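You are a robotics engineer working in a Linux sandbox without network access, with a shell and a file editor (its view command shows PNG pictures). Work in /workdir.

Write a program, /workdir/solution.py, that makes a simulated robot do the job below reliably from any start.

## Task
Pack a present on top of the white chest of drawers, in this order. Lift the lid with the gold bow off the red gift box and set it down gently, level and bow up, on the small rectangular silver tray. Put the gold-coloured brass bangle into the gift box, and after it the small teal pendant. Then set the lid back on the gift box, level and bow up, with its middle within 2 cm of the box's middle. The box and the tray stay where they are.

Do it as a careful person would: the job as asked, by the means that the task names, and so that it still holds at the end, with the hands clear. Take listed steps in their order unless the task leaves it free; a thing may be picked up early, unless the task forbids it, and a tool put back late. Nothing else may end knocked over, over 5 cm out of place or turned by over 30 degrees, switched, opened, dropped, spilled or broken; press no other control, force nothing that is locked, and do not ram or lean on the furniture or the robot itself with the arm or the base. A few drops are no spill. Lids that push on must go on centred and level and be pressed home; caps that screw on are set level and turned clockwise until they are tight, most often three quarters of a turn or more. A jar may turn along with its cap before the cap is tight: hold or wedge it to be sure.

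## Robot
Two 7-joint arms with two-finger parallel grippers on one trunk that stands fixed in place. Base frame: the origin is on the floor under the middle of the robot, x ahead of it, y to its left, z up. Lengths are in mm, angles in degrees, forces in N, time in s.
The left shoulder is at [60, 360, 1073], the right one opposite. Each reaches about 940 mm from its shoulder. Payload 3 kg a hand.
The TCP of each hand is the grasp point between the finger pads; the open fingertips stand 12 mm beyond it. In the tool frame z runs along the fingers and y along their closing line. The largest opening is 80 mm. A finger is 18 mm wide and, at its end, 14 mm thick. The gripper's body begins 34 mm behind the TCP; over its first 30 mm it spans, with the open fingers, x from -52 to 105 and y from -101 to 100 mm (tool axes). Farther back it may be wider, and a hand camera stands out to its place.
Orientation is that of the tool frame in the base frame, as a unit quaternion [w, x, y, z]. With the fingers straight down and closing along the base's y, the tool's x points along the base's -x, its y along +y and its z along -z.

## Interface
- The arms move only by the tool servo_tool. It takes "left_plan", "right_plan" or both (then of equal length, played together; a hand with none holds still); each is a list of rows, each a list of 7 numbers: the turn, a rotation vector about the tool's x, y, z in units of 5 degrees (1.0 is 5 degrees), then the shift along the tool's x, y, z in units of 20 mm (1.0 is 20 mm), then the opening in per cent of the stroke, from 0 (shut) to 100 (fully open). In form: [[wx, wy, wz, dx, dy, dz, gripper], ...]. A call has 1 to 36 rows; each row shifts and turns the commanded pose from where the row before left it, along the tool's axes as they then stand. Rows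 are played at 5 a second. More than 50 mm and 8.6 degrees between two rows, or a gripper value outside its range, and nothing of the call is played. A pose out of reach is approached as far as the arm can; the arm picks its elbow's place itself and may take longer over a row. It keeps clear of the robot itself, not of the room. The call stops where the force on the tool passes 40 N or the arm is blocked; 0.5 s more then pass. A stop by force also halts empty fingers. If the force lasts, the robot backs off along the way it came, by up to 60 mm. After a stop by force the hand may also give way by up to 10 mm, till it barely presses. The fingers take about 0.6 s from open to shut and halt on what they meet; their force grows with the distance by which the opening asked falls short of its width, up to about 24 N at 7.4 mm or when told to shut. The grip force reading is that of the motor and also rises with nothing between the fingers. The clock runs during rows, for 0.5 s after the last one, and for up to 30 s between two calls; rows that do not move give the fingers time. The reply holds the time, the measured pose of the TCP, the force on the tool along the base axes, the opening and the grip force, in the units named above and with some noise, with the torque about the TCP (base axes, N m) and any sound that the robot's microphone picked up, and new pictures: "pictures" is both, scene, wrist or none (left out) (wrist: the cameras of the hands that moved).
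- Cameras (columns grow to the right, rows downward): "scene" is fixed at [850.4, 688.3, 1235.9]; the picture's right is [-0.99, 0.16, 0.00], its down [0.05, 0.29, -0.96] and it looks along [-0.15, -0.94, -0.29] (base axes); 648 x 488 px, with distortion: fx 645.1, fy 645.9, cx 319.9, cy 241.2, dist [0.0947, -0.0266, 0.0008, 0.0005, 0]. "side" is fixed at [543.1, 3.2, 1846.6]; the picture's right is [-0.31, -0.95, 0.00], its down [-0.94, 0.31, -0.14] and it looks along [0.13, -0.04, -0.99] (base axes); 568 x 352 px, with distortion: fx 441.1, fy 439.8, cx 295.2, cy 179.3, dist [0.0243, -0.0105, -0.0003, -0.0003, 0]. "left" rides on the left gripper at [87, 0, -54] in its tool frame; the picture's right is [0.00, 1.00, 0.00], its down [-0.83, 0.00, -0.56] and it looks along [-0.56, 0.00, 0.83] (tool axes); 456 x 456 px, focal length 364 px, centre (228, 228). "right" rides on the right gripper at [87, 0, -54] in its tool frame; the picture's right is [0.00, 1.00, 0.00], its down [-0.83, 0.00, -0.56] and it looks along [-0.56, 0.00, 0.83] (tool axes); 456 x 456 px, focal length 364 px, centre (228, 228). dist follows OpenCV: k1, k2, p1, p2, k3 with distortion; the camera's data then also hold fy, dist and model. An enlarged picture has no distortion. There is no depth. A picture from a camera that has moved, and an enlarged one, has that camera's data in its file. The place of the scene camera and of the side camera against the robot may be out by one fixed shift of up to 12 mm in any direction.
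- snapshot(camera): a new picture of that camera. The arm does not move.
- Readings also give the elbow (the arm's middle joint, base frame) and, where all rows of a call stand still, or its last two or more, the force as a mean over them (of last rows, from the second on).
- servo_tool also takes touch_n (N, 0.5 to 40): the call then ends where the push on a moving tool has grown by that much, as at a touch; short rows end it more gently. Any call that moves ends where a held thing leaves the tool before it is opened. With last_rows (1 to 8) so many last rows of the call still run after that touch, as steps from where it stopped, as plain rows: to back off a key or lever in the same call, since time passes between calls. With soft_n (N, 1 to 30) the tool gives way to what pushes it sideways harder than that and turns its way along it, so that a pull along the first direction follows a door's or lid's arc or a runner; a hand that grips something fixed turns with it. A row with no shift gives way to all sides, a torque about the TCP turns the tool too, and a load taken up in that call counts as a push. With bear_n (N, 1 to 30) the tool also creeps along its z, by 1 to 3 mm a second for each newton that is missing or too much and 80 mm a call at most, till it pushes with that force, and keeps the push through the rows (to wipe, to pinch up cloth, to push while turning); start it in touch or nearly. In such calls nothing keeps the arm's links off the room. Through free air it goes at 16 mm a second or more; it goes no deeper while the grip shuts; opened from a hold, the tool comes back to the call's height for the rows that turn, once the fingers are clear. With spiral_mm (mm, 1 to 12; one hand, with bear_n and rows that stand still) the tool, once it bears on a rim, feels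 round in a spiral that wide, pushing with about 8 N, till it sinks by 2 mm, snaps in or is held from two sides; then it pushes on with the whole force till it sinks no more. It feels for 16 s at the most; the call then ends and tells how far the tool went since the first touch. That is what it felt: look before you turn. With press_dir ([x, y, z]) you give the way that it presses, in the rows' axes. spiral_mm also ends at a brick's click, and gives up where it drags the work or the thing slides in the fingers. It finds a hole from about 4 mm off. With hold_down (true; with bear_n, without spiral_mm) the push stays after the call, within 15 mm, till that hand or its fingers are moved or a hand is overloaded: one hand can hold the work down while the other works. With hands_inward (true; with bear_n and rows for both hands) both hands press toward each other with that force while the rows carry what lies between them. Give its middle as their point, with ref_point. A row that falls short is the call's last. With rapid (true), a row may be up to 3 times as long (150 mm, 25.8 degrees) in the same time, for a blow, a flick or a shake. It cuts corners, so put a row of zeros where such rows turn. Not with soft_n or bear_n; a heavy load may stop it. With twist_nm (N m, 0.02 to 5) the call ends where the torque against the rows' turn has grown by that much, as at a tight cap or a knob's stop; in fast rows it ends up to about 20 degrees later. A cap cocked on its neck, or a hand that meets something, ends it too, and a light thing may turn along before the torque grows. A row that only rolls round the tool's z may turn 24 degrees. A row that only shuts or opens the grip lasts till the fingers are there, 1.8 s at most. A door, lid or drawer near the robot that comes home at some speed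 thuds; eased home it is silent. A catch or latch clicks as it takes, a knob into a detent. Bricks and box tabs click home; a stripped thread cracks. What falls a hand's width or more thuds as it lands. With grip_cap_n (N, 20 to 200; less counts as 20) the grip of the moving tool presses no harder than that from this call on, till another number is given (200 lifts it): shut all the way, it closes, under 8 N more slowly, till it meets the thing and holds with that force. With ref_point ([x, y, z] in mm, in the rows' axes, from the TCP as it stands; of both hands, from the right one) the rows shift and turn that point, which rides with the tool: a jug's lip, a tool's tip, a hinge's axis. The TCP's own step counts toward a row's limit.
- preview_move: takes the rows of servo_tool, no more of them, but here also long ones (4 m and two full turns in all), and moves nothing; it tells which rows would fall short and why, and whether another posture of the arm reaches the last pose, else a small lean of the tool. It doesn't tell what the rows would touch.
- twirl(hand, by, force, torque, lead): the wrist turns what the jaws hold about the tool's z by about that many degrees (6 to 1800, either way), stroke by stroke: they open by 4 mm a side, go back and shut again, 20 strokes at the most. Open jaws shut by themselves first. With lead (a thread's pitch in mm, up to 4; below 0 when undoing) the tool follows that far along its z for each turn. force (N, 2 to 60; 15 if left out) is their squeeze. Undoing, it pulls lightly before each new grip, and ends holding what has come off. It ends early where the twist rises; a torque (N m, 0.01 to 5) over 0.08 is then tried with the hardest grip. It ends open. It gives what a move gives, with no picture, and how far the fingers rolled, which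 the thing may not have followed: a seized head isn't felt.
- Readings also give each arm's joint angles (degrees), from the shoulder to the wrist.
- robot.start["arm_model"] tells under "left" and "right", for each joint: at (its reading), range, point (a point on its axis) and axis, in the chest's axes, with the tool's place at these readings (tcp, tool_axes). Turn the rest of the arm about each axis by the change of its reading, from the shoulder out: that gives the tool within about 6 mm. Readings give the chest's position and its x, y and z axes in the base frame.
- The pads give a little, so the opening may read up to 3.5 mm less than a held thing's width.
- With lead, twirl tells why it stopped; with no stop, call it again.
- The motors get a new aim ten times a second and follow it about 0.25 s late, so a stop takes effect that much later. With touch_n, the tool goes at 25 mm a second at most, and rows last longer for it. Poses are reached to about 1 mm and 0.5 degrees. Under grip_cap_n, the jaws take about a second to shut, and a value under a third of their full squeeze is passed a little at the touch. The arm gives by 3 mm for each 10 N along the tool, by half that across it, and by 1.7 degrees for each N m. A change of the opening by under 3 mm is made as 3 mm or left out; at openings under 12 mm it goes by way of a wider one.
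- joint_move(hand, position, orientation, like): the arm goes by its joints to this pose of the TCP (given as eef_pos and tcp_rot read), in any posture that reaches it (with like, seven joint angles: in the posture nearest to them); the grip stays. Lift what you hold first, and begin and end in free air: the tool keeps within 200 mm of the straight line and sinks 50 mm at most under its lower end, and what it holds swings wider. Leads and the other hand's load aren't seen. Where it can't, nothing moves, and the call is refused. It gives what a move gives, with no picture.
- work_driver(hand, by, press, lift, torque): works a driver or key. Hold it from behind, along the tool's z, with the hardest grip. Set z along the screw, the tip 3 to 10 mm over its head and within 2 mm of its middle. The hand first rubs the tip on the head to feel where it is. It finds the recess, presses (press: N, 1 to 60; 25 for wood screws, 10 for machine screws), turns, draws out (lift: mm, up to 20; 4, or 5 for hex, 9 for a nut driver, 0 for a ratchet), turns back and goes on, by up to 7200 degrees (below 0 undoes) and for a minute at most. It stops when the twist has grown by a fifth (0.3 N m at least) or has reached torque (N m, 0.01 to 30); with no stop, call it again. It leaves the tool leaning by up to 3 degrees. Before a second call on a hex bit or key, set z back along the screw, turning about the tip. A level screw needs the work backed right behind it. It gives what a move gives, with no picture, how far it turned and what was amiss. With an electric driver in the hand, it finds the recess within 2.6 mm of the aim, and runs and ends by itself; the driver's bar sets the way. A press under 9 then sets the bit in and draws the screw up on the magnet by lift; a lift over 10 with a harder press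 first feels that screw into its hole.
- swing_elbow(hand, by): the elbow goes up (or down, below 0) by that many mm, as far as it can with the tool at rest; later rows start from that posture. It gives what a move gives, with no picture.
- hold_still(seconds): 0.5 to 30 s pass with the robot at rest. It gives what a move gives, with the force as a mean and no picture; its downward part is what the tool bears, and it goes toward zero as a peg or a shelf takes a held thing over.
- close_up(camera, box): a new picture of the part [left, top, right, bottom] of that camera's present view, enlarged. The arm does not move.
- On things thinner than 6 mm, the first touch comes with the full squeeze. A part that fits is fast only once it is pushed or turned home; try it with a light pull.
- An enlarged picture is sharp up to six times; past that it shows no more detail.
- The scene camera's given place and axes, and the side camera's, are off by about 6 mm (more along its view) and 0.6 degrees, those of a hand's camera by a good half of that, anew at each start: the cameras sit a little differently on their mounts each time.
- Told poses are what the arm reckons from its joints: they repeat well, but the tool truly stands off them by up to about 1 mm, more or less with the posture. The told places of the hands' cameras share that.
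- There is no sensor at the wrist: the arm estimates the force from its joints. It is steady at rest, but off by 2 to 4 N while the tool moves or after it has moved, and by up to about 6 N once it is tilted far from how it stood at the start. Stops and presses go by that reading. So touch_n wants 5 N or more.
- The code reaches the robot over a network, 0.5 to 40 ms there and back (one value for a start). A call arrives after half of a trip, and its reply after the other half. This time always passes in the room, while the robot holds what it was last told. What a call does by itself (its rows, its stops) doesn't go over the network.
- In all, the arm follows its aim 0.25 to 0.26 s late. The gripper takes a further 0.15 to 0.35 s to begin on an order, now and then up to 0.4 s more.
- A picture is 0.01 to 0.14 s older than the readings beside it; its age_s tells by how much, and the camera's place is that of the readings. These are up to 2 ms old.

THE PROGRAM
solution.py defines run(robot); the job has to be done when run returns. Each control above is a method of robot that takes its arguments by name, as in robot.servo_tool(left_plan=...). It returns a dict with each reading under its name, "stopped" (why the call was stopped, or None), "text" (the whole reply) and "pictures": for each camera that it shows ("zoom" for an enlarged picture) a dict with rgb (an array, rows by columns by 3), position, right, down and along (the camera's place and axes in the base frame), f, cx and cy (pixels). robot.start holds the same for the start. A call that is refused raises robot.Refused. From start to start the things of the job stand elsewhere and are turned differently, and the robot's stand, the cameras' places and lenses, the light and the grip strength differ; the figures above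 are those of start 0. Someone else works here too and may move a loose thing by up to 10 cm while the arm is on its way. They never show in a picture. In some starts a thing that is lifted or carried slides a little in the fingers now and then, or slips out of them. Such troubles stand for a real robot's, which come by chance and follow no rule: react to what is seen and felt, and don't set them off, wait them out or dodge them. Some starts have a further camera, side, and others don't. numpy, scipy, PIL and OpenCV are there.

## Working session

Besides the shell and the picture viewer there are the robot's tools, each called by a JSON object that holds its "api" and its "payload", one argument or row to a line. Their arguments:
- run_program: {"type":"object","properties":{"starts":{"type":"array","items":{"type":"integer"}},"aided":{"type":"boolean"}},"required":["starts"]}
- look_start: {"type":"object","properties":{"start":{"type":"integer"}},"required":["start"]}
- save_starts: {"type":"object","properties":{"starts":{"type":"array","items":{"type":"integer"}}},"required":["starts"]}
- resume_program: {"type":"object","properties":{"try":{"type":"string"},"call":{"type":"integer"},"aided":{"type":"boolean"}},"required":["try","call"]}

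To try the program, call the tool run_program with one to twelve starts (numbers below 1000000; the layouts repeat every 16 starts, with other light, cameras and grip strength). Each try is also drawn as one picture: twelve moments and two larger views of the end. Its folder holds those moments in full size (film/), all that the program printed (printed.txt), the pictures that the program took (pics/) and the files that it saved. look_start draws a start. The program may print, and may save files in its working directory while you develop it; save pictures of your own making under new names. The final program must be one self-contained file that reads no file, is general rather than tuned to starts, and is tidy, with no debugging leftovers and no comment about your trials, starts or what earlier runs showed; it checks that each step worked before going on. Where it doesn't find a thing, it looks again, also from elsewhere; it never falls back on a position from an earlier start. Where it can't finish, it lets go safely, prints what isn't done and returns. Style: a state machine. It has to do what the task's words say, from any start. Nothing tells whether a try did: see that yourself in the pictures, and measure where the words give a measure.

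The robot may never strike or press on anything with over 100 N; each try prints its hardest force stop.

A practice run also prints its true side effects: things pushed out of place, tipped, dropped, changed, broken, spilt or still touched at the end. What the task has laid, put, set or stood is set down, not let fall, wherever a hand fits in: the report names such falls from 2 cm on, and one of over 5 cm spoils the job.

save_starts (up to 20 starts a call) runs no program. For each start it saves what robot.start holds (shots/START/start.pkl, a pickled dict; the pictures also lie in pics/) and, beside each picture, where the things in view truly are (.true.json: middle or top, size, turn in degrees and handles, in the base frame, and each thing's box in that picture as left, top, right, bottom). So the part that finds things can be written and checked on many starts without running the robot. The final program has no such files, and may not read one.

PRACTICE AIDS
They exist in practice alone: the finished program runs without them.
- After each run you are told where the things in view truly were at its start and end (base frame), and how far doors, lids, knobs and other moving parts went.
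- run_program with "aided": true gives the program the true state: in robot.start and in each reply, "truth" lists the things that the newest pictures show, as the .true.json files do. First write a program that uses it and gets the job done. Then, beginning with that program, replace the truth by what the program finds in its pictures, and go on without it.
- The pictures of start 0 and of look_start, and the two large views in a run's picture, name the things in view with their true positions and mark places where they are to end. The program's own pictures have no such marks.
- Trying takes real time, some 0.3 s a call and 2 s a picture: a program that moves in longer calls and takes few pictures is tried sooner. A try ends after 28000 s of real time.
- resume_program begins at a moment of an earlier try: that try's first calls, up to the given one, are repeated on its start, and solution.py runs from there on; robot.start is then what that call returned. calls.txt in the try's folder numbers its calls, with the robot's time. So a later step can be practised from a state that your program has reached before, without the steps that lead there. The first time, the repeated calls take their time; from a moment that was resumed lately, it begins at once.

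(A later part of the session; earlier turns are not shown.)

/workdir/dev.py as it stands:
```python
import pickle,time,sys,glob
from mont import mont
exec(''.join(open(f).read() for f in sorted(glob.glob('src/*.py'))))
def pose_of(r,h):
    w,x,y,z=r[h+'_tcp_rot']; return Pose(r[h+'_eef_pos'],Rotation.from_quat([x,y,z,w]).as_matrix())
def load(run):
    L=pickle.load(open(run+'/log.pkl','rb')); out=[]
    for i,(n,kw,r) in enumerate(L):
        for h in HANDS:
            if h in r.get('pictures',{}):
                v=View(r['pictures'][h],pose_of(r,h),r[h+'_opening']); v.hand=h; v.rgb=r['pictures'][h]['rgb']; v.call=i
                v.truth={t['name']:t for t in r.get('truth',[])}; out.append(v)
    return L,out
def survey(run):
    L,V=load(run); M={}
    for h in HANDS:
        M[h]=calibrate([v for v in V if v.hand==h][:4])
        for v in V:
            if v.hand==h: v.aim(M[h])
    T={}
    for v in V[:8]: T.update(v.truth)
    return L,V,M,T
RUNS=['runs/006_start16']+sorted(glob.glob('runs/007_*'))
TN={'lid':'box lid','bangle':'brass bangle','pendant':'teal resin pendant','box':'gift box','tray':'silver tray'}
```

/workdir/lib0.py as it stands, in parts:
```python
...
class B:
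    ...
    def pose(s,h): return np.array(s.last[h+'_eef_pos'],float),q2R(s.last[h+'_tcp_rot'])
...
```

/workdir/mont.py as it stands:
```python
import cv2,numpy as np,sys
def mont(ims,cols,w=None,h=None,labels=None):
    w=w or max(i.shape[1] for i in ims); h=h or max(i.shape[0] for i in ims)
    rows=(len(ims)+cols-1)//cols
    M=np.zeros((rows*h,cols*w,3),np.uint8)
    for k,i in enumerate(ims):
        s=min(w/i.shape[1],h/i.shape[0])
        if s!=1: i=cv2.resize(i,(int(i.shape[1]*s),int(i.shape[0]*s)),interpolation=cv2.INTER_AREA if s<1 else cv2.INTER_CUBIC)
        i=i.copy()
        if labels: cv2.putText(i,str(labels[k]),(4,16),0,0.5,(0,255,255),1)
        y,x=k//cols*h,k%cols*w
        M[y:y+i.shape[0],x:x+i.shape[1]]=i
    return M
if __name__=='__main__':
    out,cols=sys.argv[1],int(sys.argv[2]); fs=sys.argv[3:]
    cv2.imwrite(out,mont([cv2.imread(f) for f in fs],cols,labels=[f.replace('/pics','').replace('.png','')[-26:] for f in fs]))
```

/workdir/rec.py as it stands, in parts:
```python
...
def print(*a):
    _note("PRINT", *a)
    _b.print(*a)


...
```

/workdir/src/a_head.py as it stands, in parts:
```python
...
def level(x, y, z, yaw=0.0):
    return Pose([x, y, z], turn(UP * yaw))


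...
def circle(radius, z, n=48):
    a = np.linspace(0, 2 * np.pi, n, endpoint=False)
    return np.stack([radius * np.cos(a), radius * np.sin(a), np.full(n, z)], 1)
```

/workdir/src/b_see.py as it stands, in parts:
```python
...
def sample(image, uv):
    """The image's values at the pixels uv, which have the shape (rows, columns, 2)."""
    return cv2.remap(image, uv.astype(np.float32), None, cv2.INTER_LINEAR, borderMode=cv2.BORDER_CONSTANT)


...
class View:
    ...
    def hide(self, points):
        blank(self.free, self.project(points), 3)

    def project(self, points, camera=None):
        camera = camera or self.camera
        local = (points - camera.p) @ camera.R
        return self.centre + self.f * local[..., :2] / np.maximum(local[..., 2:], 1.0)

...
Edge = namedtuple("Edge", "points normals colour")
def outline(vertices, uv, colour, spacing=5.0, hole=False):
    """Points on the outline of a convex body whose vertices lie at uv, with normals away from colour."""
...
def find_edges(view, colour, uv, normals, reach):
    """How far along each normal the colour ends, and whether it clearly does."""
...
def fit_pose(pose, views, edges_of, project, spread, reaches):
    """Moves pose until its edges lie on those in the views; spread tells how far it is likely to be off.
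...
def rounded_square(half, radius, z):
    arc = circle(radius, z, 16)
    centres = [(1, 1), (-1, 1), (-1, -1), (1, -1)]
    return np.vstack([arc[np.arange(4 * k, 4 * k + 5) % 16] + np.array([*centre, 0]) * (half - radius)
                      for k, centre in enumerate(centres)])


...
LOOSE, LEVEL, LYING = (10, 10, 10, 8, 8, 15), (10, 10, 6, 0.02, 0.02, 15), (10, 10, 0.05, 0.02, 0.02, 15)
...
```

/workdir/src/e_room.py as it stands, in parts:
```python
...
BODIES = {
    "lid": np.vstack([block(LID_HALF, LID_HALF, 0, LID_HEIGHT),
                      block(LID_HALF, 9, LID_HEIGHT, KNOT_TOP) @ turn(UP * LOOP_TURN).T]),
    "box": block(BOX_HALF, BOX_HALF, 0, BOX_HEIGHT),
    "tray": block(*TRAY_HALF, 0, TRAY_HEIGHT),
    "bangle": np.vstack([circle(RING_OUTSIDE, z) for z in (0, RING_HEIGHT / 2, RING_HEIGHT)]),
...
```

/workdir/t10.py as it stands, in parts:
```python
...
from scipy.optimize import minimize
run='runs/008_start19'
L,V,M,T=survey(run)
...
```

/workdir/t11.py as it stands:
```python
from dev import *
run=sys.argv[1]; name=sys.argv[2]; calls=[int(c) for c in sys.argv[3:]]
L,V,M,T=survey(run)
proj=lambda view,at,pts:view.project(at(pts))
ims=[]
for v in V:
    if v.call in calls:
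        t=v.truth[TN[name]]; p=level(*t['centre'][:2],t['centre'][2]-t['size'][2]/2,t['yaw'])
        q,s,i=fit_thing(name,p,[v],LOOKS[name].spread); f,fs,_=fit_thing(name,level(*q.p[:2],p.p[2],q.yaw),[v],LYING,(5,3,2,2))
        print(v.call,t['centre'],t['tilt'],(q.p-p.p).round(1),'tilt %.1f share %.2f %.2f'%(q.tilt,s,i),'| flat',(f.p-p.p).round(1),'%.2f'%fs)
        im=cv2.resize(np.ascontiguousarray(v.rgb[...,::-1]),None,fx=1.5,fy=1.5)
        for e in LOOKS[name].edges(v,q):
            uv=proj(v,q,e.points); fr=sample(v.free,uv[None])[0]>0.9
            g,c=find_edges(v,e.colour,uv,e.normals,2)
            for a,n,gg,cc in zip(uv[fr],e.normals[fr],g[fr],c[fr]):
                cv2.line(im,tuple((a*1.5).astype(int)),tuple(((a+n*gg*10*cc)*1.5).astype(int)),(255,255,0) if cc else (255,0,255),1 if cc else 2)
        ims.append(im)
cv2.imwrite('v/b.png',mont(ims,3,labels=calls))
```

View /workdir/v/b.png

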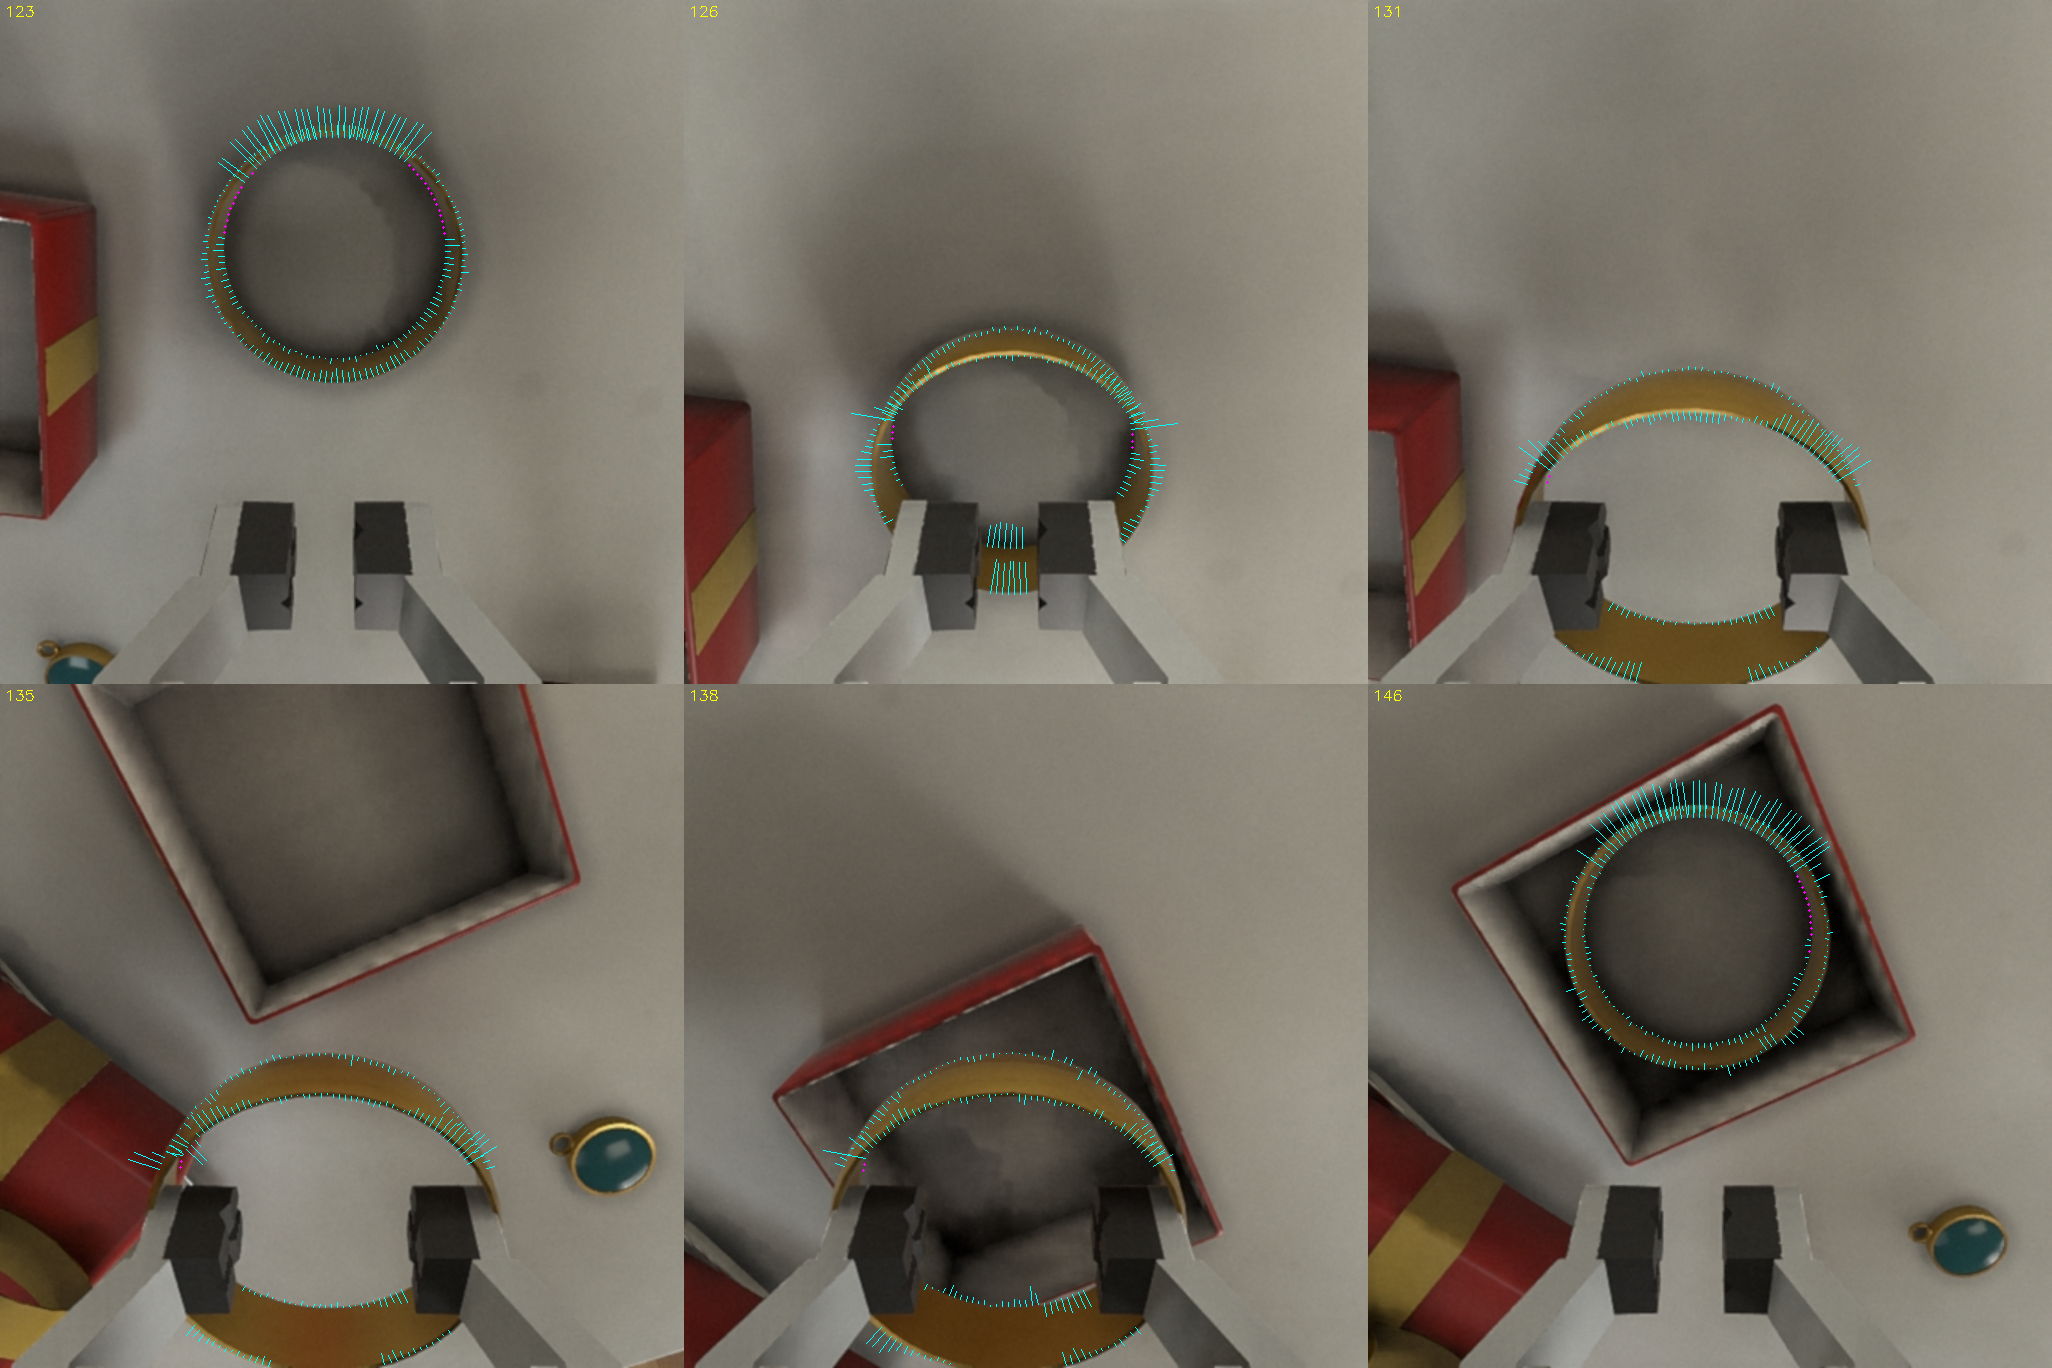

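```bash
cd /workdir && cat > t12.py <<'E'
from dev import *
run='runs/008_start19'
L,V,M,T=survey(run)
proj=lambda view,at,pts:view.project(at(pts))
def truth(v,name):
    t=v.truth[TN[name]]; return level(*t['centre'][:2],t['centre'][2]-t['size'][2]/2,t['yaw'])
def ring(P):
    ro,drop,ri,h,bulge=P
    shape=np.vstack([circle(ro-drop*u*u,8+h*u/2) for u in (-1,-.66,-.33,0,.33,.66,1)])
    def edges(view,pose):
        E=[outline(shape,view.project(pose(shape)),'gold',4.0)]
        rims=[circle(ri-bulge*(1-u*u),8+h*u/2) for u in (-1,0,1)]
        for k,rim in enumerate(rims):
            e=outline(rim,view.project(pose(rim)),'gold',4.0,hole=True)
            keep=np.ones(len(e.points),bool)
            for j,o in enumerate(rims):
                if j!=k:
                    w=view.project(pose(o)).astype(np.float32)
                    keep&=np.array([cv2.pointPolygonTest(w,tuple(map(float,uv)),False)>0 for uv in view.project(pose(e.points))])
            if keep.any(): E.append(Edge(e.points[keep],e.normals[keep],'gold'))
        return E
    return edges
def box(P):
    half,rnd,h,inner,hi=P
    shape=np.vstack([rounded_square(half,rnd,z) for z in (0,h)]); mouth=rounded_square(inner,0.5,hi)
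    return lambda view,pose:[outline(shape,view.project(pose(shape)),'rim'),outline(mouth,view.project(pose(mouth)),'rim',hole=True)]
def cost(name,mk,P,calls,static,show=False):
    tot=[]
    for v in V:
        if v.call in calls:
            ed=mk(P); sp=LYING if v.call in static and not show else LOOSE
            q,s,i=fit_pose(truth(v,name),[v],ed,proj,sp,(8,4,3,2)); gs=[]
            for e in ed(v,q):
                uv=proj(v,q,e.points); fr=sample(v.free,uv[None])[0]>0.9
                g,c=find_edges(v,e.colour,uv,e.normals,2); gs.append(np.where(c,g,2.5)[fr])
            gs=np.concatenate(gs); tot.append(np.mean(np.log1p((gs/0.5)**2)))
            if show: print(v.call,(q.p-truth(v,name).p).round(1),'tilt %.1f'%q.tilt,v.truth[TN[name]]['tilt'],'share %.2f %.2f'%(s,tot[-1]))
    return np.mean(tot)
def tune(name,mk,P,D,calls,static):
    P=np.array(P,float)
    for r in range(5):
        for i,d in enumerate(D):
            c=[(cost(name,mk,P+np.eye(len(P))[i]*d*k,calls,static),k) for k in (-1,0,1)]; P[i]+=d*min(c)[1]
        print(P,min(c))
    cost(name,mk,P,calls,static,True)
if sys.argv[1]=='ring': tune('bangle',ring,[34,1.4,31.5,16,0],[.15,.3,.15,.4,.3],(123,126,131,135,138,146,176,166),(123,126,146,176,166))
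else:
    for v in V:
        if v.call in (193,251,308): v.hide(truth(v,'lid')(BODIES['lid']))
        if v.call in (135,): v.hide(truth(v,'bangle')(BODIES['bangle']))
    c=(135,146,163,176,193,251,308); tune('box',box,[40.5,2,31.5,39,32],[.15,.5,.3,.15,.3],c,c)
E
(python3 t12.py ring > /tmp/r.txt & python3 t12.py box > /tmp/b.txt; wait; cat /tmp/r.txt /tmp/b.txt); python3 t11.py runs/008_start19 box 135 146 163 176 193 221
```

```text
[33.85  1.7  31.65 16.4   0.3 ] (np.float64(1.0233187713204694), 1)
[33.7  1.4 31.8 16.   0.3] (np.float64(0.9376123892642393), 0)
[33.55  1.4  31.65 16.    0.  ] (np.float64(0.8617543874274587), -1)
[33.55  1.4  31.5  16.   -0.3 ] (np.float64(0.8538624344519274), -1)
[33.4   1.1  31.65 15.6  -0.6 ] (np.float64(0.8036007398840193), -1)
123 [ 1.   0.3 -0. ] tilt 1.3 0 share 0.90 0.65
126 [ 1.   0.3 -1.2] tilt 0.6 0 share 0.96 0.46
131 [ 0.6  0.5 -1.6] tilt 0.6 0 share 0.99 0.43
135 [ 1.3 -0.4 -1.9] tilt 1.1 2 share 0.97 0.38
138 [ 1.1 -0.9 -1.8] tilt 1.9 3 share 0.99 0.37
146 [ 0.8 -0.9  1.1] tilt 2.7 0 share 0.89 0.81
166 [ 0.5 -0.9  2.8] tilt 3.7 0 share 0.62 1.63
176 [ 1.2 -0.6  0.8] tilt 2.4 0 share 0.92 0.75
[40.35  2.5  31.2  38.85 31.7 ] (np.float64(0.8591658984551904), -1)
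[40.2  2.5 30.9 38.7 31.4] (np.float64(0.22668979475891488), -1)
[40.2  2.5 30.6 38.7 31.1] (np.float64(0.16376394965120558), -1)
[40.2  2.5 30.6 38.7 31.1] (np.float64(0.16376394965120558), 0)
[40.2  2.5 30.6 38.7 31.1] (np.float64(0.16376394965120558), 0)
135 [ 0.8 -0.2 -0. ] tilt 0.3 0 share 1.00 0.09
146 [ 0.2 -0.1  0.2] tilt 0.1 0 share 1.00 0.20
163 [-0.2 -0.2 -0. ] tilt 0.4 0 share 1.00 0.11
176 [ 0.4 -0.2  0. ] tilt 0.0 0 share 1.00 0.23
193 [0.1 0.1 0. ] tilt 0.5 0 share 1.00 0.10
251 [ 0.3 -0.5  0.3] tilt 0.9 0 share 1.00 0.09
308 [ 0.5 -0.4  0.4] tilt 0.5 0 share 1.00 0.08
135 [798.0, -74.0, 876.0] 0 [ 1.2 -0.9 -0. ] tilt 0.0 share 0.76 0.58 | flat [ 1.2 -0.9 -0. ] 0.76
146 [799.0, -74.0, 876.0] 0 [-0.2  0.2 -0.1] tilt 0.0 share 0.53 1.00 | flat [-0.2  0.2 -0.1] 0.53
163 [799.0, -74.0, 876.0] 0 [ 0.3 -0.9 -0. ] tilt 0.0 share 0.74 0.58 | flat [ 0.3 -0.9 -0. ] 0.74
176 [799.0, -74.0, 876.0] 0 [ 0.1  0.2 -0.1] tilt 0.0 share 0.52 1.00 | flat [ 0.1  0.2 -0.1] 0.52
193 [799.0, -74.0, 876.0] 0 [ 0.3 -0.3 -0. ] tilt 0.0 share 0.70 0.50 | flat [ 0.3 -0.3 -0. ] 0.70
221 [799.0, -74.0, 876.0] 0 [0. 0. 0.] tilt 0.0 share 0.00 0.00 | flat [0. 0. 0.] 0.00
```

View /workdir/v/b.png

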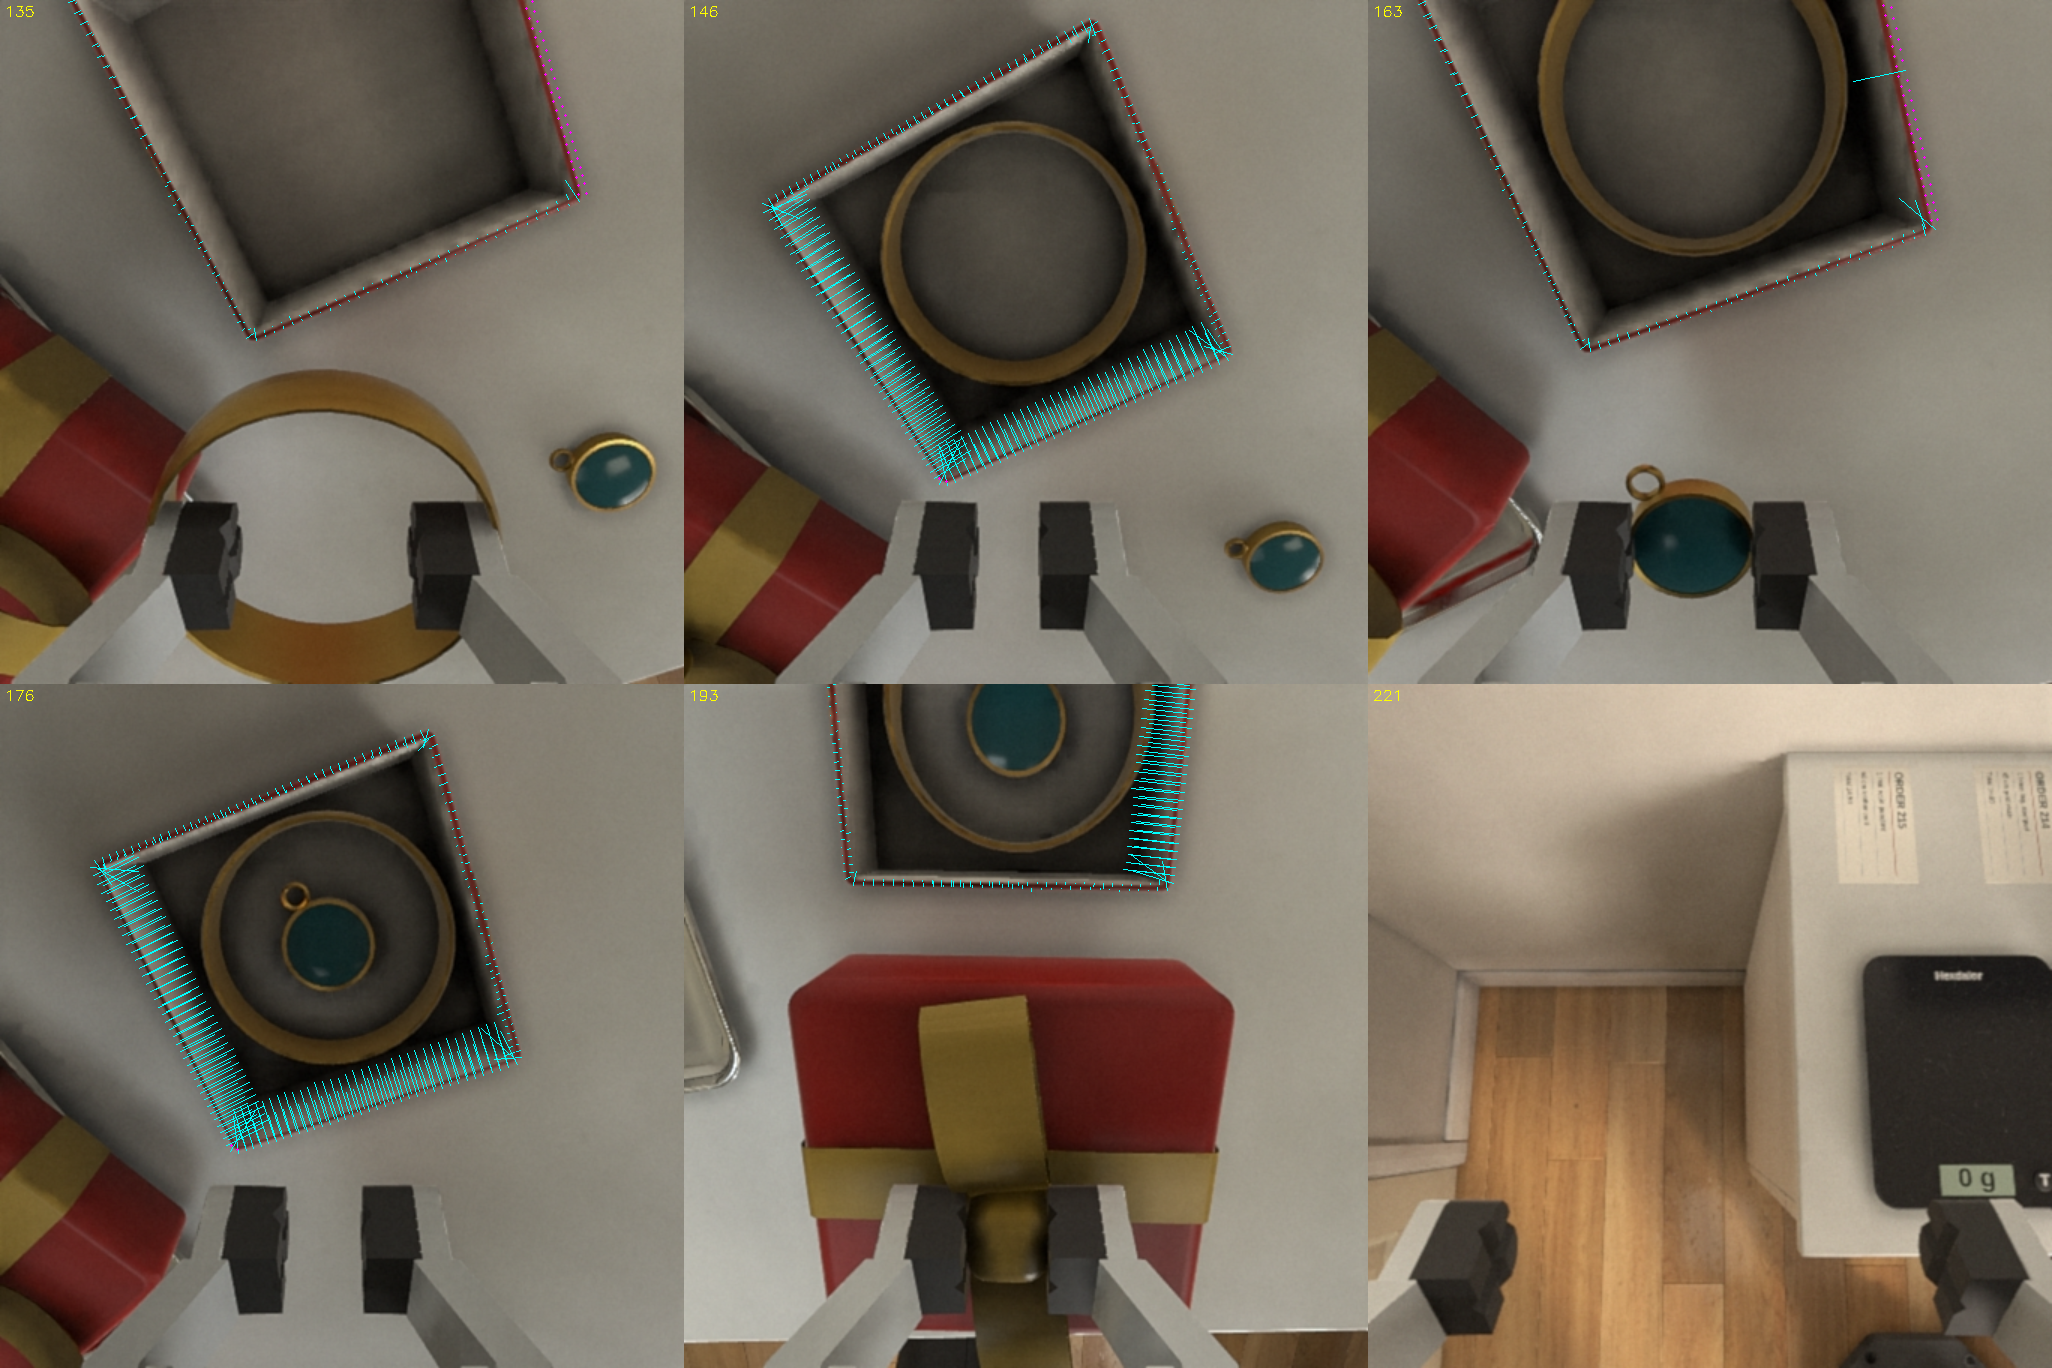

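```bash
cd /workdir && sed -i "s/t\['centre'\]\[2\]-t\['size'\]\[2\]\/2,t\['yaw'\])/t['centre'][2]-t['size'][2]\/2-1.1,t['yaw'])/; s/\[34,1.4,31.5,16,0\],\[.15,.3,.15,.4,.3\],(123,126,131,135,138,146,176,166),(123,126,146,176,166)/[33.6,1.2,31.7,16,0],[.1,.2,.1,.3,0.0],(123,126,131,135,138,146,176),(123,126,146,176)/" t12.py && python3 t12.py ring
```

```text
[33.6  1.2 31.8 16.   0. ] (np.float64(0.6942239167309479), -1)
[33.6  1.2 31.8 16.   0. ] (np.float64(0.6942239167309479), -1)
[33.6  1.2 31.8 16.   0. ] (np.float64(0.6942239167309479), -1)
[33.6  1.2 31.8 16.   0. ] (np.float64(0.6942239167309479), -1)
[33.6  1.2 31.8 16.   0. ] (np.float64(0.6942239167309479), -1)
123 [0.8 0.3 0.4] tilt 1.2 0 share 0.90 0.66
126 [ 0.6  0.2 -0.7] tilt 0.5 0 share 0.96 0.48
131 [ 0.1  0.5 -1.1] tilt 0.9 0 share 0.98 0.53
135 [ 0.8 -0.2 -1.5] tilt 0.8 2 share 0.96 0.38
138 [ 0.7 -0.6 -1.4] tilt 1.7 3 share 0.99 0.35
146 [ 0.7 -0.8  1.4] tilt 2.5 0 share 0.89 0.81
176 [ 1.  -0.5  1.1] tilt 2.2 0 share 0.92 0.72
```

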